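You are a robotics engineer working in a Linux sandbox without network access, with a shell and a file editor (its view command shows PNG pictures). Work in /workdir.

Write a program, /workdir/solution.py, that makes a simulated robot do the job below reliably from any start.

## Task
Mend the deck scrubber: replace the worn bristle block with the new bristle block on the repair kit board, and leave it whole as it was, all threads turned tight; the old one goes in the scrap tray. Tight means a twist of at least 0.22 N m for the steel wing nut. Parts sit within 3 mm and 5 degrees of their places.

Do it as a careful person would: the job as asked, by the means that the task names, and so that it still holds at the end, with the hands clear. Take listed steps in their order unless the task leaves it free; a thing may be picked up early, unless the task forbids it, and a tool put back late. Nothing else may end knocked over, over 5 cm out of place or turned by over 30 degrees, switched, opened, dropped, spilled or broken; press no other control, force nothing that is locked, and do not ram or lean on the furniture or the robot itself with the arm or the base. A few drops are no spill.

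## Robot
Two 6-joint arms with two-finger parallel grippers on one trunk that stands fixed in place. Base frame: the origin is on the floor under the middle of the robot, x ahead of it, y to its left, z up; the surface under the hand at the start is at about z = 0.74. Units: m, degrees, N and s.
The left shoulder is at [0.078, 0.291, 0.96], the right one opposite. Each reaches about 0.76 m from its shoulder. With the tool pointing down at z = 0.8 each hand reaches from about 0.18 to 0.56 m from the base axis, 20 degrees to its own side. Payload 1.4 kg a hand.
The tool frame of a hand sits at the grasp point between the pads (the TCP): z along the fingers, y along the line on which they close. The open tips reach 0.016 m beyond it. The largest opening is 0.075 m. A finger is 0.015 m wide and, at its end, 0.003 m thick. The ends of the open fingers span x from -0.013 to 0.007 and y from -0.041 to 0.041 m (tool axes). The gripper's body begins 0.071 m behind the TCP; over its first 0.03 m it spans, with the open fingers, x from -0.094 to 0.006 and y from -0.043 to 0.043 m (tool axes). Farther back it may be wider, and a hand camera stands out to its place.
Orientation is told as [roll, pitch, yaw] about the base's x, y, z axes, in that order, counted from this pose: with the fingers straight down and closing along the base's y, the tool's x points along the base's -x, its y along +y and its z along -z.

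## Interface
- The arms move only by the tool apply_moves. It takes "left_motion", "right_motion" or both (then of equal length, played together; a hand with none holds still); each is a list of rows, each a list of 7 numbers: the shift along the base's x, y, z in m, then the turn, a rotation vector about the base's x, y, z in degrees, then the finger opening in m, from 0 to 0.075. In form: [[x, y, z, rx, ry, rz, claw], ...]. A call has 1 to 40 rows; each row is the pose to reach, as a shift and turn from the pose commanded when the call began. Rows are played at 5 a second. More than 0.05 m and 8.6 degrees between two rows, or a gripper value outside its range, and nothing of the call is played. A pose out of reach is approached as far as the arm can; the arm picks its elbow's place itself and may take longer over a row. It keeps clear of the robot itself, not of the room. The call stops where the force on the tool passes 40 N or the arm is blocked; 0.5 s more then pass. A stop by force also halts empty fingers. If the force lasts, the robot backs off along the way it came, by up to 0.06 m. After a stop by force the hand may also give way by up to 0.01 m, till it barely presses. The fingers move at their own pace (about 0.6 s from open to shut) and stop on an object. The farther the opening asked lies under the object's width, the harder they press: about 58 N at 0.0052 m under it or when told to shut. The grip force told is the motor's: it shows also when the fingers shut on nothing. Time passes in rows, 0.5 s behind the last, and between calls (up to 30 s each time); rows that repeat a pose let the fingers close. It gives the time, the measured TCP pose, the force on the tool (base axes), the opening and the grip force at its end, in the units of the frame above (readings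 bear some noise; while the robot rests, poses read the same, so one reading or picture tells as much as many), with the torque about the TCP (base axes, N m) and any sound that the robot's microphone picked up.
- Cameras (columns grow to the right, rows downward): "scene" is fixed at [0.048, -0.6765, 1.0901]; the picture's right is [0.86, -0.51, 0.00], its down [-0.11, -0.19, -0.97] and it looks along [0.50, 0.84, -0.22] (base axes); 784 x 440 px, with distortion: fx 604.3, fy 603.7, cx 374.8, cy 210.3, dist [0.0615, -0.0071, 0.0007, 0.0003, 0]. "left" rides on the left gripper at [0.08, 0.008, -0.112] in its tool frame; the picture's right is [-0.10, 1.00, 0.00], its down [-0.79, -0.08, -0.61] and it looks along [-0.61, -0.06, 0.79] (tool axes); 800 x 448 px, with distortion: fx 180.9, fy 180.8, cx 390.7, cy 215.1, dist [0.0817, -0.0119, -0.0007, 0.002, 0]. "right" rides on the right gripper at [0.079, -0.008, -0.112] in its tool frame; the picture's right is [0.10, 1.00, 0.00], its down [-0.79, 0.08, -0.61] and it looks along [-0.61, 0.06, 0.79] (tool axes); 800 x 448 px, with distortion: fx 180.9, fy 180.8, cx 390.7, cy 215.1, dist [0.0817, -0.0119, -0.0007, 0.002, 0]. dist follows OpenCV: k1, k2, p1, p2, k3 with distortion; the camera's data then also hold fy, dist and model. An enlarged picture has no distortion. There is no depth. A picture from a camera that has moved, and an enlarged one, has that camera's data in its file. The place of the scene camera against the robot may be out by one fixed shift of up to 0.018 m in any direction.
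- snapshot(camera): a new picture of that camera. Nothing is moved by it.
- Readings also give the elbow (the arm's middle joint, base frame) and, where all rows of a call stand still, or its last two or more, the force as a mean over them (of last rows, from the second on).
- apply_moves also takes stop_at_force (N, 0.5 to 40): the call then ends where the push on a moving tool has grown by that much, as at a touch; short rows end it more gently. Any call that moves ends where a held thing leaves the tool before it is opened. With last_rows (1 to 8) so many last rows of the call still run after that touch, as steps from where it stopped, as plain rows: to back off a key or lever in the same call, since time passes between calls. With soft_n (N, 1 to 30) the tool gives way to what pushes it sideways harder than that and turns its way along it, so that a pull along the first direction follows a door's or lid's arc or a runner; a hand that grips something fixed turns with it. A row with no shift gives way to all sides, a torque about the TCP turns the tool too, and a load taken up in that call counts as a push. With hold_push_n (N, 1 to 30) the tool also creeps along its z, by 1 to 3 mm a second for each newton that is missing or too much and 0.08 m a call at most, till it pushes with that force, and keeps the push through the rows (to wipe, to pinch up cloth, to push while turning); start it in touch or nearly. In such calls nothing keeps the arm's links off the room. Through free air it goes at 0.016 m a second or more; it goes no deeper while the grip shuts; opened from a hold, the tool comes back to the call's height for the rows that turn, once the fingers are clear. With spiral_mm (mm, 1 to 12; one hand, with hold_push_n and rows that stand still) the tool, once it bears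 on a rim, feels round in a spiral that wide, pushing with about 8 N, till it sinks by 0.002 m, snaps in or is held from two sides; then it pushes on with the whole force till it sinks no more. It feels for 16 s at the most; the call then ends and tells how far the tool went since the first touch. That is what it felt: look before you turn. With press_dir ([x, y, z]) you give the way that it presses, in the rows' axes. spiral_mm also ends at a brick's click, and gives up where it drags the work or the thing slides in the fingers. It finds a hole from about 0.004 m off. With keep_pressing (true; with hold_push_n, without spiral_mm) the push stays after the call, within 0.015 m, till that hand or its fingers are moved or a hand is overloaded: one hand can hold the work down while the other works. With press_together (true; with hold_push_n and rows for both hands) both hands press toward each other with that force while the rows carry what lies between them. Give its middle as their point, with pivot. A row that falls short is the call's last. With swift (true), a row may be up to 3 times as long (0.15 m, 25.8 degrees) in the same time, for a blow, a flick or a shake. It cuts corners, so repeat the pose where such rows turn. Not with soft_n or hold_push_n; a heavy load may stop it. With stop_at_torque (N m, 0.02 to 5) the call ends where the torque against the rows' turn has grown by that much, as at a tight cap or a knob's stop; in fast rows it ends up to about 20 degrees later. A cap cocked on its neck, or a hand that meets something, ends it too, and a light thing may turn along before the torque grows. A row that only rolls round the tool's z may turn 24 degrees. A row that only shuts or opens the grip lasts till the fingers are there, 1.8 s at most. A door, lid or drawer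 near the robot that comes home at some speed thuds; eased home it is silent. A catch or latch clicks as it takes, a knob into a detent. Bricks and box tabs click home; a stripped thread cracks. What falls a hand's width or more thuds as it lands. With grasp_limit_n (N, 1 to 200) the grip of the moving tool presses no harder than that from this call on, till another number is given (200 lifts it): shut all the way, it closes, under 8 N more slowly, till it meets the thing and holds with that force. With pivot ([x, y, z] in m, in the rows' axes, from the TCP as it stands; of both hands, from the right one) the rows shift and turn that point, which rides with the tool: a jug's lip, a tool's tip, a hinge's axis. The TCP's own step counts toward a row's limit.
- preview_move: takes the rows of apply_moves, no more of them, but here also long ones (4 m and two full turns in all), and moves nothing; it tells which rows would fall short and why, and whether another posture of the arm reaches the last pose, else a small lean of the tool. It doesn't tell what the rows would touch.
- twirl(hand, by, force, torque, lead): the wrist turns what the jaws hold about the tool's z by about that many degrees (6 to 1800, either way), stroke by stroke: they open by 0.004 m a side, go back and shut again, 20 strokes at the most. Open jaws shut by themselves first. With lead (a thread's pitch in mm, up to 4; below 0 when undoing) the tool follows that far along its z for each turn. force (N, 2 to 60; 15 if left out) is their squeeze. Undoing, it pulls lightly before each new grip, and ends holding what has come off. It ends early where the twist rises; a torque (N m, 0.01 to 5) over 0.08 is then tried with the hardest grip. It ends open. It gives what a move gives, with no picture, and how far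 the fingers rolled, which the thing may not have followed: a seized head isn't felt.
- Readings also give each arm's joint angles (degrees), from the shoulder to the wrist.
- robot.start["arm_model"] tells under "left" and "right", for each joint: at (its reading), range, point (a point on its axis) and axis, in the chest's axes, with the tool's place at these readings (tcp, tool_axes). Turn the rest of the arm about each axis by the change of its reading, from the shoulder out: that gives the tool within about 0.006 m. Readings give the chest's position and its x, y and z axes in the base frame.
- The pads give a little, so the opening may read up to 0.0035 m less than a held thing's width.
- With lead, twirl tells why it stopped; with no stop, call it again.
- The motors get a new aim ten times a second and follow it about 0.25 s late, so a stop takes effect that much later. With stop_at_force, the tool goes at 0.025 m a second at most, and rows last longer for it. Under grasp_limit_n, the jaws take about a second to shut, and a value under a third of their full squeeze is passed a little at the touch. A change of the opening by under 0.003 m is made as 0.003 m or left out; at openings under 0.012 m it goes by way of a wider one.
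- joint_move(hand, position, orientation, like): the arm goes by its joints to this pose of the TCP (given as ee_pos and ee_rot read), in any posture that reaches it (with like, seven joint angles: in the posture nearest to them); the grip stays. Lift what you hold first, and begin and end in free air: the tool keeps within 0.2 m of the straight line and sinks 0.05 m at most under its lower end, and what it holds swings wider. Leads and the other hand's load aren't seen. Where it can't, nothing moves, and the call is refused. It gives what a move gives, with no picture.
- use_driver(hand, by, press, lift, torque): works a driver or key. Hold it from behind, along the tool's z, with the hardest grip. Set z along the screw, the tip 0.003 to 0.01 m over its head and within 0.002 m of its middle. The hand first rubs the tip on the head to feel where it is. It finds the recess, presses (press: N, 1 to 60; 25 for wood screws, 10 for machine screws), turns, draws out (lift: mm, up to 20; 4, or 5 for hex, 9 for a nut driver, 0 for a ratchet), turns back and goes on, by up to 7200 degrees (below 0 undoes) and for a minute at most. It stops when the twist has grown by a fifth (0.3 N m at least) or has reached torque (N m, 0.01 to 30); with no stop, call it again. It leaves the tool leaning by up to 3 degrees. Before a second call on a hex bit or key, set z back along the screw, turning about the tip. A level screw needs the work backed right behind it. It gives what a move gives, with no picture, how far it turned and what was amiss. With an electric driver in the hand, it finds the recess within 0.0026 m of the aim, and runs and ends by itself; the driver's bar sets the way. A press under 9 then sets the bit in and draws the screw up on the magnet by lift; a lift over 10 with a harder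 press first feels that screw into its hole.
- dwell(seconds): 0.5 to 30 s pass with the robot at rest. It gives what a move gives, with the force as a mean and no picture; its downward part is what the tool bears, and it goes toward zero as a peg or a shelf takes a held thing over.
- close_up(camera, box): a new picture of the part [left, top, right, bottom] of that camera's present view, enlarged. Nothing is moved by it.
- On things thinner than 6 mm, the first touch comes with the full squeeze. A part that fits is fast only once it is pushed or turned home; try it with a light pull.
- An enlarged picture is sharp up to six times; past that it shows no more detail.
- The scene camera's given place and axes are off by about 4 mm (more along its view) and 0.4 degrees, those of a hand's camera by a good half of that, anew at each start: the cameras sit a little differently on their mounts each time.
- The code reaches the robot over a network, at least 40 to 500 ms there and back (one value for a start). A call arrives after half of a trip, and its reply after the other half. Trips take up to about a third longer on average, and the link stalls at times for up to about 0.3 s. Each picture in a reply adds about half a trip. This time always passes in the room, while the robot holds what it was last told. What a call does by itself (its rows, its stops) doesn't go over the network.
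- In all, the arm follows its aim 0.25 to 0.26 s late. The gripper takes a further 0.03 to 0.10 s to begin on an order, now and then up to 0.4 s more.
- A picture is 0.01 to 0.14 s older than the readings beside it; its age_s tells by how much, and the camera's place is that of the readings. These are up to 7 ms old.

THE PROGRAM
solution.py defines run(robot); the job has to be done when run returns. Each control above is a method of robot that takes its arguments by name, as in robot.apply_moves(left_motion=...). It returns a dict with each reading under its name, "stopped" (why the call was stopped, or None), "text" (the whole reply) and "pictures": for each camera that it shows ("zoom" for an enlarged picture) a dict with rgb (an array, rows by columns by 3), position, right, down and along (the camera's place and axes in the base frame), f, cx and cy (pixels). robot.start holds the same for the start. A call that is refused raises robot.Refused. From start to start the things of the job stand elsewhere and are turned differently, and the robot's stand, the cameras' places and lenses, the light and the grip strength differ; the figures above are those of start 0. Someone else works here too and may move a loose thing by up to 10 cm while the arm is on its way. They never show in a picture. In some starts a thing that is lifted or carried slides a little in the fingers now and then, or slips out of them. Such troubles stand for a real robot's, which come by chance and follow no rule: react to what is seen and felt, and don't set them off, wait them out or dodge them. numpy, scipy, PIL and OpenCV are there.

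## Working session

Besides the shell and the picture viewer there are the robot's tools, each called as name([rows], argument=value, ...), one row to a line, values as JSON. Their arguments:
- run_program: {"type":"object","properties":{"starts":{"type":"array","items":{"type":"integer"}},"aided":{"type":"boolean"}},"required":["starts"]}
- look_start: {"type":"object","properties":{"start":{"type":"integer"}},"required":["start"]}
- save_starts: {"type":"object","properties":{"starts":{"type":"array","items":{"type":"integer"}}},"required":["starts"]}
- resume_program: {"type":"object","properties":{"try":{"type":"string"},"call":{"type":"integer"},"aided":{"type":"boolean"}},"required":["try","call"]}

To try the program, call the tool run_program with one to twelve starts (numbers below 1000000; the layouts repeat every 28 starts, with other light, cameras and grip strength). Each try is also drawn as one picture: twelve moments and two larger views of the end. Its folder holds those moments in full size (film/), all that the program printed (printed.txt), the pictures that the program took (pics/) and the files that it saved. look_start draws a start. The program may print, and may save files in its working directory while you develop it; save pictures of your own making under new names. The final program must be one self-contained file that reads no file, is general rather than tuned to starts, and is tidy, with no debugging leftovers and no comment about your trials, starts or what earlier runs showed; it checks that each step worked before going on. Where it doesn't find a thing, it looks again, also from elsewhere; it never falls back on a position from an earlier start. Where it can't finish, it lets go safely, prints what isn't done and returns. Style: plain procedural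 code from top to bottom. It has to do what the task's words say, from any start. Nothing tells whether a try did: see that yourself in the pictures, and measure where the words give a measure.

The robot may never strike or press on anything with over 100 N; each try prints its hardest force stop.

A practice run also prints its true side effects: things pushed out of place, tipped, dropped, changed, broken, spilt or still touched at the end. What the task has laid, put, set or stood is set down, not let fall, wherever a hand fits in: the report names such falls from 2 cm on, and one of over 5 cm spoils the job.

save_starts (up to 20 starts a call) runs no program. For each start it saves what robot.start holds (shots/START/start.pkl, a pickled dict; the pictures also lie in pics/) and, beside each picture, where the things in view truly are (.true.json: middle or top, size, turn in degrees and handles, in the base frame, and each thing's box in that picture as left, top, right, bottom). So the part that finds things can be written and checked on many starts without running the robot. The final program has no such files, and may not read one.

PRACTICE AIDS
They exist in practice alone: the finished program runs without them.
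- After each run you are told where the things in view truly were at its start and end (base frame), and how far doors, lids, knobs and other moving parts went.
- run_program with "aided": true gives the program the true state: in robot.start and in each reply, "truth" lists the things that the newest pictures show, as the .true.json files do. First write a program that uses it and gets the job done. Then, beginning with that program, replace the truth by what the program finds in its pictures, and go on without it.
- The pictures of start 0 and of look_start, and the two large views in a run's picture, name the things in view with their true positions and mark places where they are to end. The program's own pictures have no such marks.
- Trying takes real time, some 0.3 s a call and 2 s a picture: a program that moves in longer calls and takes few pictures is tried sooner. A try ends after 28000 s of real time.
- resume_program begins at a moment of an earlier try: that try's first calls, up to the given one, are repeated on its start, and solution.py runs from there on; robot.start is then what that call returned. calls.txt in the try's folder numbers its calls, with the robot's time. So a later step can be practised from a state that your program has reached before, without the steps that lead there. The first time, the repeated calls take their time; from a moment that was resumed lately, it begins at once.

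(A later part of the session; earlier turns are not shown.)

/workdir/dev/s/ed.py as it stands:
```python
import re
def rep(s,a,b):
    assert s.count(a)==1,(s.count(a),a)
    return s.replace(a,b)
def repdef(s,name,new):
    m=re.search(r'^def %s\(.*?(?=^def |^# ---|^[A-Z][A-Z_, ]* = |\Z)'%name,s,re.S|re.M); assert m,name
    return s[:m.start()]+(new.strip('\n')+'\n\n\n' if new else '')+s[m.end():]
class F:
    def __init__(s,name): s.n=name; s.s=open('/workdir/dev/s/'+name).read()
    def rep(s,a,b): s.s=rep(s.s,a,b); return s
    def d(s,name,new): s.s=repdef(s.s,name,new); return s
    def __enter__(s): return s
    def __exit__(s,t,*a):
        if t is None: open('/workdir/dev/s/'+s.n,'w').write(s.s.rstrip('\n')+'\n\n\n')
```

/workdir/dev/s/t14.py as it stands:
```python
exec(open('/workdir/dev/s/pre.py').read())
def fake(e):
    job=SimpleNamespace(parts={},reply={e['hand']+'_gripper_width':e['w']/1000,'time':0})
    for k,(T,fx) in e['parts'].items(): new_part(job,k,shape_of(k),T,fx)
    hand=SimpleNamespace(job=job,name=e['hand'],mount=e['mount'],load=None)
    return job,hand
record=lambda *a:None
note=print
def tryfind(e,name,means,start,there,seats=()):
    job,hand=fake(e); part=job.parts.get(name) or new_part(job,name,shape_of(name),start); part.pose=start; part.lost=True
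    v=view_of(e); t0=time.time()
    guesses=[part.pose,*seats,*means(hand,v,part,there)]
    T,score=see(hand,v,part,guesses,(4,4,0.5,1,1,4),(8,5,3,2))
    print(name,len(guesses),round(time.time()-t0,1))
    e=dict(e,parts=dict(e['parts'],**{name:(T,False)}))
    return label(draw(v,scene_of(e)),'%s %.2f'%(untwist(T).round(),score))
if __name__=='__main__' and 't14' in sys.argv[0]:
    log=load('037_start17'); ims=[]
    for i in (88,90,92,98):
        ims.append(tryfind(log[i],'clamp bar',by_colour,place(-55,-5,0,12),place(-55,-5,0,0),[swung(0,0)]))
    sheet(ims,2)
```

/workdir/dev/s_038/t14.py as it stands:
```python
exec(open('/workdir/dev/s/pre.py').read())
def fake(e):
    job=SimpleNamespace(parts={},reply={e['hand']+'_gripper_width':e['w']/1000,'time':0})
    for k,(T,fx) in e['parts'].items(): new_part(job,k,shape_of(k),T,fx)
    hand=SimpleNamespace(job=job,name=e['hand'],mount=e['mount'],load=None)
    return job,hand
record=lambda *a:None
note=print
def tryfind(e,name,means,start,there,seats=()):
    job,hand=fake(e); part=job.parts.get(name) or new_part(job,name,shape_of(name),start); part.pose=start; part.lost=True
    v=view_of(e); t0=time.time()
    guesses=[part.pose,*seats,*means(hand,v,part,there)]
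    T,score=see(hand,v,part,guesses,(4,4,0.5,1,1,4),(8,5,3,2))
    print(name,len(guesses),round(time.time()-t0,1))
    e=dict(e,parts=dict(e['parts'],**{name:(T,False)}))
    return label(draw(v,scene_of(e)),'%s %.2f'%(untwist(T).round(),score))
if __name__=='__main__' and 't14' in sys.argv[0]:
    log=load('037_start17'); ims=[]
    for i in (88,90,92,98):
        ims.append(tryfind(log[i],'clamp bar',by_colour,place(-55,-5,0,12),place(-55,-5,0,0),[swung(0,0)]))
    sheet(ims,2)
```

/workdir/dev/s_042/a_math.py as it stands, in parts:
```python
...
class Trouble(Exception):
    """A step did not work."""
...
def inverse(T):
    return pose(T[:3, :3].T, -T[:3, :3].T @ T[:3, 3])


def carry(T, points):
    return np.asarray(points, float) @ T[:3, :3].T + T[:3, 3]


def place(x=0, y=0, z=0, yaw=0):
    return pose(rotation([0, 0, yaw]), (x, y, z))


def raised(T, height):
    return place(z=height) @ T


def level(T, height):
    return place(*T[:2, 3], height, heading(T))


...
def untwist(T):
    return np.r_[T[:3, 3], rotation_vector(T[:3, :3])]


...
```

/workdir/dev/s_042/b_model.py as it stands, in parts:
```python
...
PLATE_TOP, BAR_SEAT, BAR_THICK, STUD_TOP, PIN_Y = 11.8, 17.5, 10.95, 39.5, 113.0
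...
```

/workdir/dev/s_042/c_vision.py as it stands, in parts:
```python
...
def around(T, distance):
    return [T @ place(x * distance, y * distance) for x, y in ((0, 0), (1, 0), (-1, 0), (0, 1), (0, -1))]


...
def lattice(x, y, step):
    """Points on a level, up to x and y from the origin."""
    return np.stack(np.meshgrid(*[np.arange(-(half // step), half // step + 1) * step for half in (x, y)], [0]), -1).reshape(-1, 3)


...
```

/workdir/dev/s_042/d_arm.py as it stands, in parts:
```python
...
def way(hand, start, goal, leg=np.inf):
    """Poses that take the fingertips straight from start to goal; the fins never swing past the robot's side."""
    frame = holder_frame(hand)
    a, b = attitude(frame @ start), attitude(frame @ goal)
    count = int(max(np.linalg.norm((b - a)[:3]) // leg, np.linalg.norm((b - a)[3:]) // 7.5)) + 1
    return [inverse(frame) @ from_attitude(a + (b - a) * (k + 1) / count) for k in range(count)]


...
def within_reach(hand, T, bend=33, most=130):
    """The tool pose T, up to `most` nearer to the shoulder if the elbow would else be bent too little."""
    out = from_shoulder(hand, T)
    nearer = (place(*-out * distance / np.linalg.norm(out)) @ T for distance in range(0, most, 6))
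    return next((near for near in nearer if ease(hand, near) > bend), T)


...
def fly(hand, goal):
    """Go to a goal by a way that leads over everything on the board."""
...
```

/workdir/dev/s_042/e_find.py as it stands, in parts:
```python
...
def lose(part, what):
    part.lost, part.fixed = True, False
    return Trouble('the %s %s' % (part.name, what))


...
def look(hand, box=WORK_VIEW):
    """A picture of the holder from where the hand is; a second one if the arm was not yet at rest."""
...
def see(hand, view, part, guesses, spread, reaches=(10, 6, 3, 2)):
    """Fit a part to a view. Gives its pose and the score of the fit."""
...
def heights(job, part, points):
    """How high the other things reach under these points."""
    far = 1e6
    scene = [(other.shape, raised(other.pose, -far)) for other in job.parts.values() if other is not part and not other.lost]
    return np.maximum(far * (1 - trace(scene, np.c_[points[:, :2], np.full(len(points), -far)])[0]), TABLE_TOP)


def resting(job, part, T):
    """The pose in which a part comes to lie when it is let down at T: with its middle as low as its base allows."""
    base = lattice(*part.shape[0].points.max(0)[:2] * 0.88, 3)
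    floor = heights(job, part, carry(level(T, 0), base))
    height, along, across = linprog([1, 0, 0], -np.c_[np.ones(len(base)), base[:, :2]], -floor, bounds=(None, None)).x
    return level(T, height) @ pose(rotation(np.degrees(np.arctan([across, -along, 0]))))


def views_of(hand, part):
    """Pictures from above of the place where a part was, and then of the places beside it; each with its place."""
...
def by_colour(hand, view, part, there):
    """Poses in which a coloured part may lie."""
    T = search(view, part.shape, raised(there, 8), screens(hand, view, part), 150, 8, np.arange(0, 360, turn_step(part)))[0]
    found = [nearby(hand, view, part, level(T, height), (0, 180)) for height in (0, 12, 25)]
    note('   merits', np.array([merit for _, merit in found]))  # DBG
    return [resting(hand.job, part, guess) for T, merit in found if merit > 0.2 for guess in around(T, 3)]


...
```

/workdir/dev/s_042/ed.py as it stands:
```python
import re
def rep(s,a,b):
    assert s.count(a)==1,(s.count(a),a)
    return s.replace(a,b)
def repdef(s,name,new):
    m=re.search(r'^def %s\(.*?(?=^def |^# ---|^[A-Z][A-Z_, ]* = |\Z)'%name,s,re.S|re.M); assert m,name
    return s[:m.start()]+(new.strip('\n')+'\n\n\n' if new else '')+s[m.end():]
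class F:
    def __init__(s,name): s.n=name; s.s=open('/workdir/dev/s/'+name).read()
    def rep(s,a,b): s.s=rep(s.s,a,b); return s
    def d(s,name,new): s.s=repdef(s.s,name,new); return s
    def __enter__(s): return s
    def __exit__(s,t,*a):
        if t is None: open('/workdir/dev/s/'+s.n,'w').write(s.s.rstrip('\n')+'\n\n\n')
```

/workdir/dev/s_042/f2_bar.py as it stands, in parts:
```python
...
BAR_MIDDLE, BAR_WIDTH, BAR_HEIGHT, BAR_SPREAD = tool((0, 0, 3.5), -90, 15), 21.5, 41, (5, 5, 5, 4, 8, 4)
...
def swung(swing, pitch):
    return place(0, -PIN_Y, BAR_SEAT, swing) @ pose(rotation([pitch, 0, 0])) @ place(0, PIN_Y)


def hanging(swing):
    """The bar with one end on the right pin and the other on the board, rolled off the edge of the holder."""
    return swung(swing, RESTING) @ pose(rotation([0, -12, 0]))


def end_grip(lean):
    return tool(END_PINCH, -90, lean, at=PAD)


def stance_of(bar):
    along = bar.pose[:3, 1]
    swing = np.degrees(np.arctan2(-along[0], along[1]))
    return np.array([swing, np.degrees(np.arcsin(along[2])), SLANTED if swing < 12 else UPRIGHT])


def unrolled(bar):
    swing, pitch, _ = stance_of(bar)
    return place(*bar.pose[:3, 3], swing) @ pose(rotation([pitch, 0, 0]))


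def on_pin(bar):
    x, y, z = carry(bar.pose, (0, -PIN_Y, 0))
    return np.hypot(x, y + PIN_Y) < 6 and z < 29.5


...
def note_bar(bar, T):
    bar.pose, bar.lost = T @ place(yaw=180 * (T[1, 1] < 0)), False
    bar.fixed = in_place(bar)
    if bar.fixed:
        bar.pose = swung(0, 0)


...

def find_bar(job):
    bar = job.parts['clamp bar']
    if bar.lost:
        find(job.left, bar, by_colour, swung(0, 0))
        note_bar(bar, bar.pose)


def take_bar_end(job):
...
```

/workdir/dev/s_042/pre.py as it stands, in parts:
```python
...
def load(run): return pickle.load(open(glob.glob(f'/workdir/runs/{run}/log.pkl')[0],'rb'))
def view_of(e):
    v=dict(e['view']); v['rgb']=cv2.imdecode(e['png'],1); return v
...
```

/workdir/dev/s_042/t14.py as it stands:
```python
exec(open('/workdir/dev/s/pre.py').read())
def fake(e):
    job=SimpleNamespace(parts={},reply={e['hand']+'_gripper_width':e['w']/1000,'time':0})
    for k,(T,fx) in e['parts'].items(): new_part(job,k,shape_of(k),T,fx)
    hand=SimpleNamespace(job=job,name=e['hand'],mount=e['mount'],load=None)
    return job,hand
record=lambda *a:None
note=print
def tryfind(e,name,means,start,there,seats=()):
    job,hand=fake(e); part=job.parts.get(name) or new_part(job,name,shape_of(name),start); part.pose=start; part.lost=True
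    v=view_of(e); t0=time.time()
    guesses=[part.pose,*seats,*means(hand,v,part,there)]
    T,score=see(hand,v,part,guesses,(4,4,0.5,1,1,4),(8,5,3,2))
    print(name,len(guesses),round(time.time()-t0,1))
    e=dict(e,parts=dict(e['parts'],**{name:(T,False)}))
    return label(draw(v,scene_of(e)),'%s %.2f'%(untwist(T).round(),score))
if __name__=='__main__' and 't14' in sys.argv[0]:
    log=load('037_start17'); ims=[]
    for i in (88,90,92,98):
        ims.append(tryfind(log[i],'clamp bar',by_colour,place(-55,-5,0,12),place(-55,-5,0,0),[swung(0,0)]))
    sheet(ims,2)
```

View /tmp/m.png

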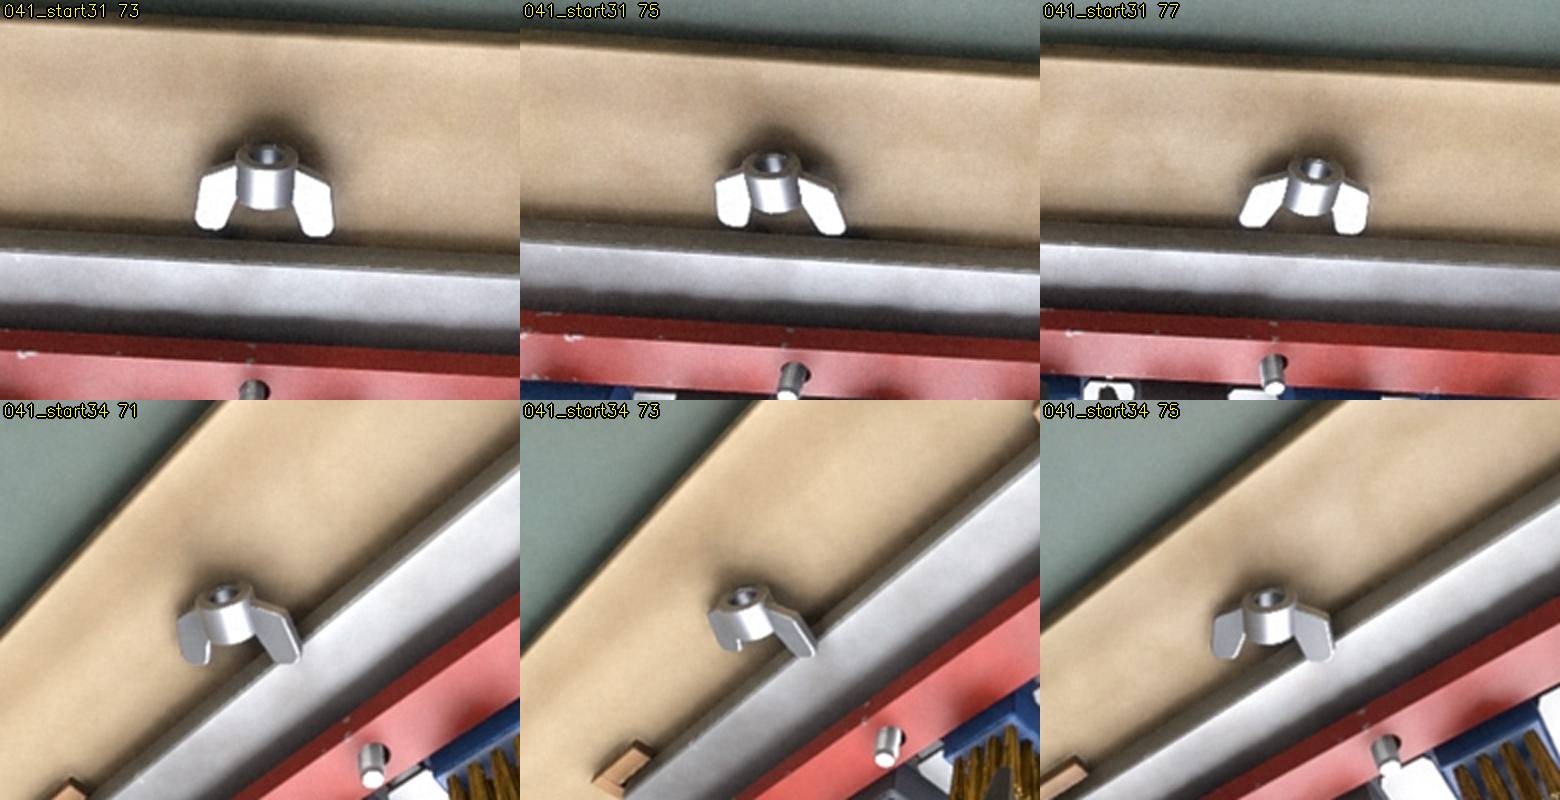

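```bash
cd /workdir/dev/s; cat > /tmp/t.py <<'E'
exec(open('/workdir/dev/s/t14.py').read())
note=lambda *a:None
def propped(job, swing):
    points = lattice(10, 90, 3) + (0, 32, 0)
    floor = heights(job, job.parts['clamp bar'], carry(swung(swing, 0), points))
    return swung(swing, np.degrees(np.arctan((floor - BAR_SEAT) / (points[:, 1] + PIN_Y))).max())
log=load('042_start63')
for i in (168,170,172,174):
    e=log[i]; job,hand=fake(e); bar=job.parts['clamp bar']; v=view_of(e)
    t0=time.time()
    for name,g,r in (('seats',[propped(job,s) for s in range(-2,27,3)],(14,8,5,3,2)),('wide',around(swung(0,0),5),(40,24,14,8,5,3,2)),('colour',by_colour(hand,v,bar,place()),(24,14,8,5,3,2))):
        T,s=see(hand,v,bar,g,BAR_SPREAD,r); print(i,name,len(g),untwist(T),round(s,2),round(time.time()-t0,1)); t0=time.time()
print([untwist(propped(job,s))[[2,3,5]].round(1).tolist() for s in range(-2,27,3)])
E
python3 /tmp/t.py
```

```text
168 seats 10 [-8.91  0.05 39.36 10.93 -1.75  4.18] 0.81 1.5
168 wide 5 [-8.6   0.2  38.66 10.58 -1.83  4.04] 0.81 0.3
168 colour 15 [-8.81  0.09 39.16 10.81 -1.79  4.13] 0.82 0.6
170 seats 10 [-8.76 -2.52 39.98 10.03 -4.62  4.06] 0.84 1.5
170 wide 5 [-8.76 -2.47 40.01  9.97 -4.64  4.07] 0.82 0.2
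170 colour 15 [-10.73   3.68  47.63  10.06  16.85   5.75] 0.83 0.5
172 seats 10 [-8.54 -0.81 40.35 10.81 -0.68  3.89] 0.83 1.5
172 wide 5 [-8.3  -0.73 39.81 10.55 -0.73  3.78] 0.83 0.2
172 colour 15 [  -8.46   -0.8    40.18    1.06   16.41 -175.39] 0.82 0.6
174 seats 10 [-9.17  1.7  45.25 10.95  3.74  4.57] 0.82 1.4
174 wide 5 [-9.18  1.8  45.21 10.89  3.67  4.57] 0.82 0.2
174 colour 15 [-9.17  1.76 45.22 10.95  3.73  4.58] 0.82 0.5
[[56.5, 20.2, -2.0], [39.3, 11.1, 1.0], [39.3, 11.1, 4.0], [28.0, 5.3, 7.0], [28.1, 5.4, 10.0], [20.7, 1.6, 13.0], [13.5, -2.0, 16.0], [12.8, -2.4, 19.0], [12.0, -2.7, 22.0], [11.3, -3.1, 25.0]]
```

```bash
cd /workdir/dev/s; cat > /tmp/e.py <<'E'
exec(open('ed.py').read())
with F('f2_bar.py') as f:
    f.rep("def end_grip(lean):", '''def propped(job, swing):
    """The bar with one end on the right pin, lying on whatever is in its way."""
    points = lattice(10, 90, 3) + (0, 32, 0)
    floor = heights(job, job.parts['clamp bar'], carry(swung(swing, 0), points))
    return swung(swing, np.degrees(np.arctan((floor - BAR_SEAT) / (points[:, 1] + PIN_Y))).max())


def end_grip(lean):''')
    f.d('see_bar', '''
def see_bar_in(hand, view, guesses):
    """Fit the bar to a view. A picture tells its height poorly, so a pose in which something holds it up is preferred."""
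    job, bar = hand.job, hand.job.parts['clamp bar']
    T, score = see(hand, view, bar, guesses, BAR_SPREAD, (40, 24, 14, 8, 5, 3, 2))
    note_bar(bar, T)
    if not bar.fixed:
        swing = stance_of(bar)[0]
        seats = [hanging(swing), propped(job, swing)] if on_pin(bar) else [resting(job, bar, bar.pose)]
        T, merit = see(hand, view, bar, [guess for seat in seats for guess in around(seat, 1.5)], (3, 3, 1, 1, 2, 2), (5, 3, 2))
        if merit > score - 0.05:
            note_bar(bar, T)
    return score


def see_bar(job, height=70):
    hand, bar = job.left, job.parts['clamp bar']
    bar.fixed = False
    fly(hand, within_reach(hand, raised(unrolled(bar) @ BAR_MIDDLE, height)))
    if see_bar_in(hand, look(hand), around(bar.pose, 5)) < 0.55:
        raise lose(bar, 'is not where it was')
''')
E
python3 /tmp/e.py; cat > /tmp/t.py <<'E'
exec(open('/workdir/dev/s/t14.py').read())
note=lambda *a:None
for run in sys.argv[1:]:
  log=load(run); print(run); prev=None
  for i,e in enumerate(log):
    if e['tag']!='clamp bar' or e['load'] or (i and log[i-1]['tag']=='clamp bar' and log[i-1]['call']==e['call']): continue
    job,hand=fake(e); bar=job.parts['clamp bar']; v=view_of(e); was=bar.pose
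    start=log[i-1]['parts']['clamp bar'][0]
    s=see_bar_in(hand,v,around(start,5))
    b=SimpleNamespace(); note_bar(b,was)
    d=np.abs(untwist(inverse(b.pose)@bar.pose)).max()
    if d>2.5 or s<0.7: print('  ',i,untwist(was),round(e['score'],2),'->',untwist(bar.pose),round(s,2))
E
python3 /tmp/t.py 042_start63 042_start57 042_start65 042_start58 041_start41 041_start29 041_start52 041_start48
```

```text
042_start63
   84 [-77.27  -0.69  -2.03  -0.36   0.19   0.06] 0.85 -> [-72.58   2.06  14.59  -1.37 -55.09   0.93] 0.53
   168 [-0.62 -0.13 17.37  1.01  0.84  0.36] 0.57 -> [-8.98  0.02 39.49 10.97 -1.64  4.21] 0.82
   170 [ 3.04  1.2  18.33 -3.49 -0.79 -1.08] 0.26 -> [-8.82 -2.72 39.76 10.18 -4.31  4.04] 0.82
   172 [-0.05  0.76 17.66 -0.37  1.74 -0.54] 0.56 -> [-8.46 -0.79 40.15 10.74 -0.65  3.87] 0.83
   174 [ 3.67 -9.08 18.85  2.41 -5.23 -1.65] 0.2 -> [-9.18  1.8  45.21 10.89  3.67  4.57] 0.82
   176 [-0.11  0.76 17.64 -0.32  1.72 -0.54] 0.55 -> [-8.6  -0.8  40.25 10.78 -0.63  3.88] 0.83
   178 [-6.67 -0.02 18.44 -0.67 -1.49 -0.17] 0.2 -> [-8.93 -2.81 39.44 10.21 -4.34  4.03] 0.81
   180 [-0.19 -0.5  17.55  0.2   1.47 -0.31] 0.55 -> [-8.71 -0.69 40.   10.66 -0.95  3.86] 0.83
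   182 [ 2.78 -5.81 20.87  2.38 -0.39 -1.45] 0.23 -> [-9.14  2.34 45.7  10.77  4.47  4.63] 0.79
   184 [-0.08 -1.26 17.47  0.58  1.65 -0.17] 0.56 -> [-8.59 -0.77 40.1  10.76 -0.7   3.87] 0.83
   186 [ 3.59  4.19 21.67 -2.66 -5.93 -2.57] 0.26 -> [-11.17   5.69  46.65  10.09  14.86   5.59] 0.82
   188 [-0.14 -1.32 17.46  0.6   1.59 -0.11] 0.57 -> [-8.63 -0.72 40.06 10.69 -0.84  3.87] 0.83
   190 [  2.34 -12.14  20.59   4.67   0.06  -1.6 ] 0.2 -> [-8.98 -2.72 39.34 10.25 -4.86  4.03] 0.83
042_start57
   89 [-80.16   4.48  11.04   2.48   5.51  -0.59] 0.86 -> [-68.54  -4.91  53.58   1.17 -63.57  -1.43] 0.5
042_start65
   94 [-78.2    1.16   0.2    1.44   0.43  -0.32] 0.87 -> [-72.11  -2.23  28.84   0.87 -61.94  -0.89] 0.5
   156 [-80.81   0.66  -0.98   0.84  -0.17  -0.31] 0.55 -> [-80.8    1.35  -0.01   0.01  -0.13  -0.32] 0.56
   158 [-79.52   4.05  -2.93  -1.1   -1.14  -0.2 ] 0.43 -> [-77.65  23.38  23.66 -10.23   6.82   0.27] 0.63
   160 [-65.81  62.4    0.15   0.39  -0.03  -0.57] 0.82 -> [-66.41   0.45   0.57   0.41  -0.13  -0.58] 0.73
042_start58
   94 [-78.97   2.4    0.08   0.1    0.79   0.14] 0.8 -> [-78.94  -2.75  -0.32   1.18   0.63   0.06] 0.45
   143 [-79.07  -4.21  -2.15  -0.9    3.32   0.32] 0.86 -> [-78.24  -2.11  -0.03   0.2    0.33   0.09] 0.86
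041_start41
   69 [-42.29  -3.45  17.8   -2.22  -2.44  21.25] 0.85 -> [-39.04 -10.08   9.22  -1.75 -14.6   21.67] 0.88
   71 [-42.28  -3.77  16.89  -2.74  -1.74  21.31] 0.85 -> [-39.3  -10.3   10.34  -1.51 -13.15  21.67] 0.85
   156 [-78.23  -1.86  -1.17  -0.31   3.13   0.08] 0.89 -> [-77.72  -1.44  -0.86  -0.18   0.25   0.07] 0.88
   164 [ -69.17   -3.09    2.98    1.28   -1.61 -174.09] 0.61 -> [-66.45  -2.09  -1.06  -2.64  -8.38   5.53] 0.8
   182 [-41.07  -2.19  18.87  -2.74  -0.59  20.41] 0.84 -> [-37.95  -9.46   9.72  -1.93 -14.08  20.95] 0.84
   188 [-41.18  -2.37  18.61  -2.1   -2.5   20.46] 0.84 -> [-37.88  -9.27   9.41  -1.87 -14.81  20.95] 0.83
   194 [-41.1   -2.4   19.14  -2.24  -1.3   20.41] 0.84 -> [-37.92  -9.48   9.5   -1.71 -14.07  20.88] 0.84
   200 [-41.03  -2.62  19.13  -2.1   -1.53  20.45] 0.85 -> [-37.92  -9.4    9.69  -1.98 -14.07  20.95] 0.83
   206 [-41.01  -2.82  18.89  -2.    -1.89  20.46] 0.85 -> [-37.86  -9.57   9.51  -1.67 -13.99  20.9 ] 0.84
   212 [-40.95  -2.9   18.7   -2.22  -2.01  20.45] 0.84 -> [-37.81  -9.54   9.49  -1.96 -14.17  20.94] 0.85
041_start29
   81 [-41.36  -3.1   18.12  -2.27  -1.69  20.59] 0.82 -> [-38.32  -9.65   9.34  -1.5  -14.77  21.04] 0.87
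   93 [-77.92   0.28  -4.68   0.27   0.46  -0.44] 0.85 -> [-72.56   1.54  36.19  -1.1    3.21  -0.36] 0.44
   182 [-77.91   1.07  -1.99  -0.57   2.96  -0.49] 0.84 -> [-77.22   6.1    3.29   1.07  -0.71  -0.39] 0.85
   190 [ -70.08    9.43    0.49    2.76    1.59 -174.36] 0.6 -> [-64.02  -8.59  -3.08   2.31 -18.69   5.56] 0.8
   192 [-68.8   13.69  13.68   0.12  -1.9    5.63] 0.85 -> [-66.58  -2.33   2.83   0.98 -15.2    5.56] 0.87
   194 [-68.14   6.56  11.11   0.7   -1.92   5.64] 0.86 -> [-66.43  -2.5    2.8    1.   -19.48   5.59] 0.91
041_start52
   89 [-38.81  -8.85  11.44  -2.29 -10.56  21.  ] 0.79 -> [-38.32  -9.65  10.31  -1.88 -13.71  21.13] 0.84
   110 [-76.95   0.44  -0.41   0.65   0.07  -0.46] 0.86 -> [-77.12   4.46  -1.33  -1.06   0.15  -0.22] 0.5
041_start48
   90 [-77.35  -3.12  -0.65  -0.95   0.25  -0.13] 0.85 -> [-77.3    1.9   -0.24  -1.77   0.23  -0.06] 0.82
   156 [-76.68  -2.12  -0.43  -0.39   4.48  -0.18] 0.9 -> [-75.93  -2.35  -0.79  -0.43   0.28  -0.15] 0.86
```

```bash
cd /workdir/dev/s; cat > /tmp/e.py <<'E'
exec(open('ed.py').read())
with F('f2_bar.py') as f:
    f.d('see_bar_in', '''
def shows_bar(hand, view):
    """Fit the bar to a view. A picture tells its height poorly, so a pose in which something holds it up is preferred."""
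    job, bar = hand.job, hand.job.parts['clamp bar']
    T, score = see(hand, view, bar, around(bar.pose, 5), BAR_SPREAD, (14, 8, 5, 3, 2))
    afar, merit = see(hand, view, bar, [T] + by_colour(hand, view, bar, level(T, 0)), BAR_SPREAD, (24, 14, 8, 5, 3, 2))
    if merit > score + 0.04:
        T, score = afar, merit
    if score < 0.55:
        return False
    note_bar(bar, T)
    if not bar.fixed:
        swing, sight = stance_of(bar)[0], T[:3, 3] - inverse(view['frame'])[:3, 3]
        seats = [hanging(swing), propped(job, swing)] + [resting(job, bar, place(*sight * k) @ bar.pose) for k in (0, 0.04, 0.08)]
        fits = [see(hand, view, bar, around(seat, 1.5), (3, 3, 1, 1, 2, 2), (5, 3, 2)) for seat in seats]
        note_bar(bar, max(fits + [(T, score - 0.05)], key=lambda found: found[1])[0])
    return True
''')
    f.rep("    if see_bar_in(hand, look(hand), around(bar.pose, 5)) < 0.55:", "    if not shows_bar(hand, look(hand)):")
    f.d('find_bar', '''
def find_bar(job):
    hand, bar = job.left, job.parts['clamp bar']
    hand.claw = 35
    if bar.lost and not any(shows_bar(hand, view) for view, _ in views_of(hand, bar)):
        raise Trouble('the clamp bar is nowhere to be seen')
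''')
E
python3 /tmp/e.py; cat > /tmp/t.py <<'E'
exec(open('/workdir/dev/s/t14.py').read())
note=lambda *a:None
for run in sys.argv[1:]:
  log=load(run); print(run); prev=None
  for i,e in enumerate(log):
    if e['tag']!='clamp bar' or e['load'] or not (log[i-1]['tag']=='' and log[i-1]['call']==e['call']): continue
    job,hand=fake(e); bar=job.parts['clamp bar']; v=view_of(e); was=bar.pose
    bar.pose=log[i-1]['parts']['clamp bar'][0]; t0=time.time()
    s=shows_bar(hand,v)
    b=SimpleNamespace(); note_bar(b,was)
    d=np.abs(untwist(inverse(b.pose)@bar.pose)).max()
    if d>2.5 or not s: print('  ',i,untwist(b.pose).round(1),round(e['score'],2),'->',untwist(bar.pose).round(1),s,round(time.time()-t0,1))
E
python3 /tmp/t.py 042_start63 042_start57 042_start65 042_start58 041_start41 041_start29 041_start52 041_start48 038_start27 038_start39 038_start24
```

```text
042_start63
   168 [ 0.   0.  17.5  0.   0.   0. ] 0.57 -> [-9.   0.  39.5 11.  -1.6  4.2] True 2.6
   170 [ 0.   0.  17.5  0.   0.   0. ] 0.26 -> [-8.8 -2.7 39.8 10.1 -4.3  4.1] True 2.4
   172 [ 0.   0.  17.5  0.   0.   0. ] 0.56 -> [-8.5 -0.8 40.2 10.7 -0.6  3.9] True 2.6
   174 [ 3.7 -9.1 18.9  2.4 -5.2 -1.6] 0.2 -> [-9.2  1.7 45.2 10.9  3.8  4.6] True 2.2
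   176 [ 0.   0.  17.5  0.   0.   0. ] 0.55 -> [-8.6 -0.8 40.3 10.8 -0.6  3.9] True 2.3
   178 [-6.7 -0.  18.4 -0.7 -1.5 -0.2] 0.2 -> [-8.9 -2.9 39.4 10.2 -4.4  4. ] True 2.4
   180 [ 0.   0.  17.5  0.   0.   0. ] 0.55 -> [-8.7 -0.7 40.  10.7 -1.   3.9] True 2.7
   182 [ 0.   0.  17.5  0.   0.   0. ] 0.23 -> [-9.  -2.9 39.4 10.2 -4.4  4. ] True 2.2
   184 [ 0.   0.  17.5  0.   0.   0. ] 0.56 -> [-8.6 -0.8 40.1 10.8 -0.7  3.9] True 2.5
   186 [ 3.6  4.2 21.7 -2.7 -5.9 -2.6] 0.26 -> [-9.1  1.7 45.2 10.9  4.2  4.6] True 2.4
   188 [ 0.   0.  17.5  0.   0.   0. ] 0.57 -> [-8.6 -0.7 40.1 10.7 -0.8  3.9] True 2.7
   190 [  2.3 -12.1  20.6   4.7   0.1  -1.6] 0.2 -> [-11.1   3.1  46.3  10.1  14.6   5.6] True 2.5
042_start57
042_start65
   156 [-80.8   0.7  -1.    0.8  -0.2  -0.3] 0.55 -> [-65.8  60.5  -0.2  -0.   -0.   -0.5] True 2.3
   158 [-79.5   4.1  -2.9  -1.1  -1.1  -0.2] 0.43 -> [-66.1  62.3   1.    0.3   0.6  -0.4] True 2.4
042_start58
   143 [-79.1  -4.2  -2.1  -0.9   3.3   0.3] 0.86 -> [-78.2  -2.1  -0.    0.2   0.4   0.1] True 2.5
041_start41
   69 [-42.3  -3.4  17.8  -2.2  -2.4  21.2] 0.85 -> [-39.  -10.2   9.1  -1.9 -14.6  21.7] True 2.4
   71 [-42.3  -3.8  16.9  -2.7  -1.7  21.3] 0.85 -> [-39.2 -10.5  10.3  -1.6 -13.1  21.7] True 2.3
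   156 [-78.2  -1.9  -1.2  -0.3   3.1   0.1] 0.89 -> [-77.7  -1.5  -0.8  -0.2   0.3   0.1] True 2.2
   164 [-69.2  -3.1   3.   -1.1  -0.8   5.9] 0.61 -> [-66.9  -2.2  -0.7  -2.4  -7.    5.6] True 2.3
   182 [-41.1  -2.2  18.9  -2.7  -0.6  20.4] 0.84 -> [-38.   -9.3   9.7  -1.7 -14.   20.9] True 2.5
   188 [-41.2  -2.4  18.6  -2.1  -2.5  20.5] 0.84 -> [-37.9  -9.2   9.5  -2.  -15.   21. ] True 2.4
   194 [-41.1  -2.4  19.1  -2.2  -1.3  20.4] 0.84 -> [-37.9  -9.5   9.5  -1.7 -14.1  20.9] True 2.4
   200 [-41.   -2.6  19.1  -2.1  -1.5  20.4] 0.85 -> [-37.9  -9.4   9.7  -2.2 -14.2  21. ] True 2.5
   206 [-41.   -2.8  18.9  -2.   -1.9  20.5] 0.85 -> [-37.9  -9.3   9.6  -1.9 -14.   20.9] True 2.5
   212 [-40.9  -2.9  18.7  -2.2  -2.   20.5] 0.84 -> [-37.8  -9.6   9.5  -2.  -14.2  20.9] True 2.5
041_start29
   81 [-41.4  -3.1  18.1  -2.3  -1.7  20.6] 0.82 -> [-38.3  -9.7   9.4  -1.9 -14.8  21.1] True 2.5
   182 [-77.9   1.1  -2.   -0.6   3.   -0.5] 0.84 -> [-77.2   6.1   3.3   1.   -0.7  -0.4] True 2.3
   190 [-70.1   9.4   0.5   1.   -1.8   5.6] 0.6 -> [-65.7  -3.2   0.7   0.3 -18.3   5.3] True 2.7
   192 [-68.8  13.7  13.7   0.1  -1.9   5.6] 0.85 -> [-66.2  -3.4   1.5   0.6 -20.1   5.6] True 2.5
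   194 [-68.1   6.6  11.1   0.7  -1.9   5.6] 0.86 -> [-66.4  -2.7   2.8   1.  -19.5   5.6] True 2.5
041_start52
   89 [-38.8  -8.8  11.4  -2.3 -10.6  21. ] 0.79 -> [-38.4  -9.5  10.5  -2.1 -13.8  21.2] True 2.5
041_start48
   156 [-76.7  -2.1  -0.4  -0.4   4.5  -0.2] 0.9 -> [-76.   -2.4  -0.8  -0.5   0.4  -0.2] True 2.4
038_start27
   153 [-78.5  -0.3  -1.4  -0.6   3.   -0.7] 0.87 -> [-78.    0.1  -1.   -0.5   0.2  -0.7] True 2.6
   170 [-37.9  -7.3  12.2  -2.1  -9.4  20.2] 0.78 -> [-37.2  -8.4  10.1  -1.7 -14.   20.4] True 2.5
038_start39
   78 [-40.5  -3.   18.4  -2.1  -2.3  20.4] 0.83 -> [-37.5  -9.5  10.   -1.8 -14.4  20.8] True 2.6
   80 [-40.5  -3.   17.7  -2.7  -1.1  20.5] 0.84 -> [-37.8  -9.5  11.5  -1.3 -12.7  20.8] True 2.6
   147 [-73.4   1.1   0.4  -0.5   1.3  -0.7] 0.33 -> [-82.   52.9  54.3  -7.8 -78.3   2.6] True 2.4
   149 [-99.8   0.4  -3.    1.  -18.2  -2.8] 0.46 -> [-106.5   -5.8  -27.5   -8.6    3.5   -2.4] True 2.6
   153 [-97.3   0.1  -3.5   3.3 -15.4   2.4] 0.12 -> [-77.4   1.9   0.5   0.1   0.4  -0.3] True 2.6
   155 [-79.4  -2.5   0.1  -0.3  -0.3  -0.1] 0.63 -> [-80.5   3.4  11.8   2.3   4.8  -0. ] True 2.5
   159 [-77.7   1.1  -0.6  -0.2   3.3  -0.2] 0.89 -> [-77.2   1.3  -0.6   0.    0.2  -0.2] True 2.5
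038_start24
   173 [-79.1  -4.9  -4.8  -0.3   1.5   0.1] 0.47 -> [-66.5 -45.2  -0.7  -0.8   1.1   0.2] True 2.5
```

```bash
cd /workdir/dev/s; wc -l *.py *.sh; cat mk.sh; cat a_math.py b_model.py
```

```text
   142 a_math.py
    75 b_model.py
   224 c_vision.py
   243 d_arm.py
   202 e_find.py
    14 ed.py
   109 f0_carry.py
   243 f1_nut.py
   233 f2_bar.py
   264 f3_blocks.py
    67 f9_run.py
    11 jumps.py
    16 off.py
     3 ov.py
     6 ovs.py
    27 pre.py
     7 rw.py
    20 t1.py
    16 t10.py
     9 t11.py
    30 t12.py
    18 t13.py
    21 t14.py
    30 t15.py
    15 t16.py
    15 t17.py
     9 t2.py
    16 t3.py
    33 t4.py
    35 t5.py
    32 t6.py
    13 t7.py
    16 t8.py
    16 t9.py
    14 undef.py
    70 x_dbg.py
     2 ev.sh
     6 mk.sh
     3 n.sh
  2325 total
#!/bin/bash
# mk.sh [run tag] [extra files]
cd /workdir/dev/s; cat a_math.py b_model.py c_vision.py d_arm.py e_find.py f[0-9]_*.py x_dbg.py > /workdir/solution.py
if [ -n "$1" ] && [ ! -f "$1" ]; then echo "RESUME = ('$1', '$2')" >> /workdir/solution.py; grep "CHECKPOINT $2 " /workdir/runs/$1/notes.txt; shift; shift; fi
for f in "$@"; do cat $f >> /workdir/solution.py; done
python3 -m py_compile /workdir/solution.py
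from contextlib import suppress
from types import SimpleNamespace

import cv2
import numpy as np
from scipy.optimize import linprog
from scipy.spatial import ConvexHull
from scipy.spatial.transform import Rotation


class Trouble(Exception):
    """A step did not work."""


# ---------------------------------------------------------------- poses

DOWN = np.diag([-1.0, 1.0, -1.0])
FINGERTIP, TIP_CORNER = (0, 0, 16), (6.3, 0, 16)


def rotation(vector):
    return Rotation.from_rotvec(vector, degrees=True).as_matrix()


def rotation_vector(matrix):
    return Rotation.from_matrix(matrix).as_rotvec(degrees=True)


def pose(matrix=np.eye(3), point=(0, 0, 0)):
    result = np.eye(4)
    result[:3, :3], result[:3, 3] = matrix, point
    return result


def inverse(T):
    return pose(T[:3, :3].T, -T[:3, :3].T @ T[:3, 3])


def carry(T, points):
    return np.asarray(points, float) @ T[:3, :3].T + T[:3, 3]


def place(x=0, y=0, z=0, yaw=0):
    return pose(rotation([0, 0, yaw]), (x, y, z))


def raised(T, height):
    return place(z=height) @ T


def level(T, height):
    return place(*T[:2, 3], height, heading(T))


def twist(six):
    return pose(rotation(six[3:]), six[:3])


def untwist(T):
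    return np.r_[T[:3, 3], rotation_vector(T[:3, :3])]


def difference(A, B):
    """Shift and turn that lead from pose A to pose B, in the outer frame."""
    return np.r_[B[:3, 3] - A[:3, 3], rotation_vector(B[:3, :3] @ A[:3, :3].T)]


def moved(T, six):
    return pose(rotation(six[3:]) @ T[:3, :3], T[:3, 3] + six[:3])


def heading(T):
    return np.degrees(np.arctan2(T[1, 0], T[0, 0]))


def wrap(angle, period=360):
    return (angle + period / 2) % period - period / 2


def square(matrix):
    u, _, vt = np.linalg.svd(matrix)
    return u @ vt


def tool(point, yaw=0, lean=0, roll=0, at=FINGERTIP):
    """Tool pose with its point `at` on `point`; the fingers' fins face `yaw` and the tips lead by `lean`."""
    R = rotation([0, 0, yaw]) @ rotation([roll, 0, 0]) @ rotation([0, -lean, 0]) @ DOWN
    return pose(R, np.asarray(point, float) - R @ at)


def attitude(T):
    """A tool pose as fingertip, tilt and yaw, which can be blended."""
    x, y, z, w = Rotation.from_matrix(T[:3, :3] @ DOWN).as_quat()
    yaw = wrap(2 * np.degrees(np.arctan2(z, w)))
    return np.r_[carry(T, FINGERTIP), rotation_vector(rotation([0, 0, -yaw]) @ T[:3, :3] @ DOWN)[:2], yaw]


def from_attitude(six):
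    R = rotation([0, 0, six[5]]) @ rotation([*six[3:5], 0]) @ DOWN
    return pose(R, six[:3] - R @ FINGERTIP)


# ---------------------------------------------------------------- arm kinematics

JOINTS = [0, 1, 3, 4, 5, 6]


def arm_model(start, name):
    model = start['arm_model'][name]
    chest = pose(square(np.array(start['chest axes']).T), np.array(start['chest position']) * 1000)
    axes = np.array(model['axis'])[JOINTS] @ chest[:3, :3].T
    return SimpleNamespace(
        rest=np.array(model['at'])[JOINTS], limits=np.array(model['range'])[JOINTS],
        points=carry(chest, np.array(model['point'])[JOINTS] * 1000), axes=axes / np.linalg.norm(axes, axis=1)[:, None],
        tool=chest @ pose(square(np.array(model['tool_axes']).T), np.array(model['tcp']) * 1000))


def forward(arm, angles):
    """Tool pose at these joint angles, and its change per degree of each joint."""
    T, axes, points = np.eye(4), [], []
    for R, axis, point in zip(rotation(arm.axes * (angles - arm.rest)[:, None]), arm.axes, arm.points):
        axes.append(T[:3, :3] @ axis)
        points.append(carry(T, point))
        T = T @ pose(R, point - R @ point)
    T = T @ arm.tool
    return T, np.vstack([np.radians(np.cross(axes, T[:3, 3] - points)).T, np.transpose(axes)])


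def backward(arm, goal, angles, limits):
    """Joint angles within the limits for a tool pose, and by how much they miss it."""
    weight = np.array([1, 1, 1, 3, 3, 3])
    for _ in range(40):
        T, J = forward(arm, angles)
        miss = difference(T, goal) * weight
        if np.linalg.norm(miss) < 0.01:
            break
        J = J * weight[:, None]
        step = np.linalg.solve(J.T @ J + 0.003 * np.eye(6), J.T @ miss)
        angles = np.clip(angles + step * min(1, 20 / np.abs(step).max()), *limits.T)
    return angles, np.linalg.norm(miss)


# ---------------------------------------------------------------- shapes, as lists of convex solids

def solid(points, colour='', edges=True):
    points = np.asarray(points, float)
    hull = ConvexHull(points)
    normals = hull.equations[:, :3]
    found = [(*np.delete(facet, k), i, j) for i, facet in enumerate(hull.simplices)
             for k, j in enumerate(hull.neighbors[i]) if j > i and normals[i] @ normals[j] < 0.99999]
    a, b, i, j = np.transpose(found)
    return SimpleNamespace(
        points=points, planes=np.unique(hull.equations.round(5) + 0.0, axis=0), colour=colour, edges=edges,
        a=points[a], b=points[b], left=normals[i], right=normals[j], sharp=(normals[i] * normals[j]).sum(1) < 0.85)


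def corners(shape):
    return np.vstack([body.points for body in shape])


def prism(outline, bottom, top, colour='', edges=True):
    return solid([(x, y, z) for z in (bottom, top) for x, y in outline], colour, edges)


def cuboid(x0, x1, y0, y1, bottom, top, colour='', edges=True):
    return prism([(x0, y0), (x1, y0), (x1, y1), (x0, y1)], bottom, top, colour, edges)


def post(y, rings, colour=''):
    turns = np.arange(20) * np.pi / 10
    return solid([(r * np.cos(t), y + r * np.sin(t), z) for r, z in rings for t in turns], colour)


def mirrored(half, y=0):
    return [(x, y + side * width) for x, width in half for side in (-1, 1)]


def block_shape(colour, bristles, height):
    """Origin under the middle of the flange; x points to the end that goes in first."""
    tufts = [(x, y, z) for z, half in ((23.85, [(-19, 15.5), (38, 15.5)]), (height, [(-20.5, 17.5), (39.5, 17.5)]))
             for x, y in mirrored(half)]
    return [prism(mirrored([(-40, 21.5), (37, 21.5), (40, 18.5)]), 0, 5.6, colour),
            cuboid(-20.2, 38.9, -16.45, 16.45, 5.6, 23.85, colour), solid(tufts, bristles, False)]


def finger_shape(opening, margin=0.0):
    """Both fingers in the tool frame: their ends alone, or with a margin the whole gripper as a screen."""
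    end = [(6.3, 0.33, 15.6), (6.3, 1.4, 16.1), (6.3, 3, 15.6), (-5.7, 0.33, 15.6), (-5.7, 3, 15.6),
           (6.5, 2.1, -10), (6.5, 7.4, -10), (-32, 2.1, -10), (-32, 4.1, -10)]
    root = end[5:] + [(7, 4, -71), (7, 23, -55), (-95, 4, -71), (-75, 21, -55)]
    pad = np.array([(x, y, z) for x in (-1, 1) for y in (-1, 1) for z in (-1, 1)]) * margin
    pieces = [(np.array(piece)[:, None] + pad).reshape(-1, 3) for piece in ([end, root] if margin else [end])]
    return [solid((piece + (0, opening / 2, 0)) * (1, side, 1), 'dark', not margin) for piece in pieces for side in (-1, 1)]


PLATE_TOP, BAR_SEAT, BAR_THICK, STUD_TOP, PIN_Y = 11.8, 17.5, 10.95, 39.5, 113.0
SLOTS, SEATED_X, TRAY_FLOOR, TABLE_TOP = (-84, -28, 28, 84), 34.0, 4.0, -9.0
NUT_SEAT, BOARD_LEVEL = BAR_SEAT + BAR_THICK, 749.0

HOLDER = [cuboid(-35.9, 77.8, -122, 122, 0, PLATE_TOP), cuboid(74, 78.7, -122, 122, PLATE_TOP, 21.5),
          post(0, [(4, PLATE_TOP), (4, STUD_TOP - 1.5), (2.8, STUD_TOP)])]
HOLDER += [post(y, [(3, PLATE_TOP), (3, 31.6), (1.9, 33.7)]) for y in (-PIN_Y, PIN_Y)]
HOLDER += [prism(mirrored(half, y), bottom, top) for y in (-112, -56, 0, 56, 112) for half, bottom, top in (
    ([(21.1, 7.6), (25, 9.7), (74, 9.7)], 18.7, 21.45), ([(14.1, 2.8), (18.3, 5.8), (74, 5.8)], PLATE_TOP, 18.7))]
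BOARD = [cuboid(-91.1, 118.2, -310, 310, -9, 0, 'wood')]
BOARD += [cuboid(x, x + a, side * 123.65 + side * b, side * 131.2, 0, 5.9) for side in (-1, 1)
          for x, a, b in ((-45, 7.55, -23.85), (-45, 31.4, 0), (87.85, -7.55, -23.85), (87.85, -31.4, 0))]
BAR = [cuboid(-11, 11, -122, 122, 0, BAR_THICK, 'red')]
BAR += [post(y, [(r, BAR_THICK), (r, BAR_THICK + 0.02)], 'dark') for y, r in ((-PIN_Y, 4.5), (0, 5.2), (PIN_Y, 4.5))]
TRAY = [cuboid(*sides, 0, top, 'orange', False) for *sides, top in (
    (-75, 75, -60, 60, TRAY_FLOOR), (-75, -71, -60, 60, 28), (71, 75, -60, 60, 28), (-75, 75, -60, -56, 28), (-75, 75, 56, 60, 28))]
NUT = [post(0, [(8.5, 0), (8.5, 10.5)])]
NUT += [solid([(x, side * r, z) for x in (-1.9, 1.9) for r, z in ((7.5, 2.5), (7.5, 10.5), (12.7, 20.3), (17.5, 20.5), (19.5, 18), (18.2, 7))])
        for side in (-1, 1)]
NEW_BLOCK, WORN_BLOCK = block_shape('blue', 'gold', 53.5), block_shape('grey', 'grey', 35.5)
```

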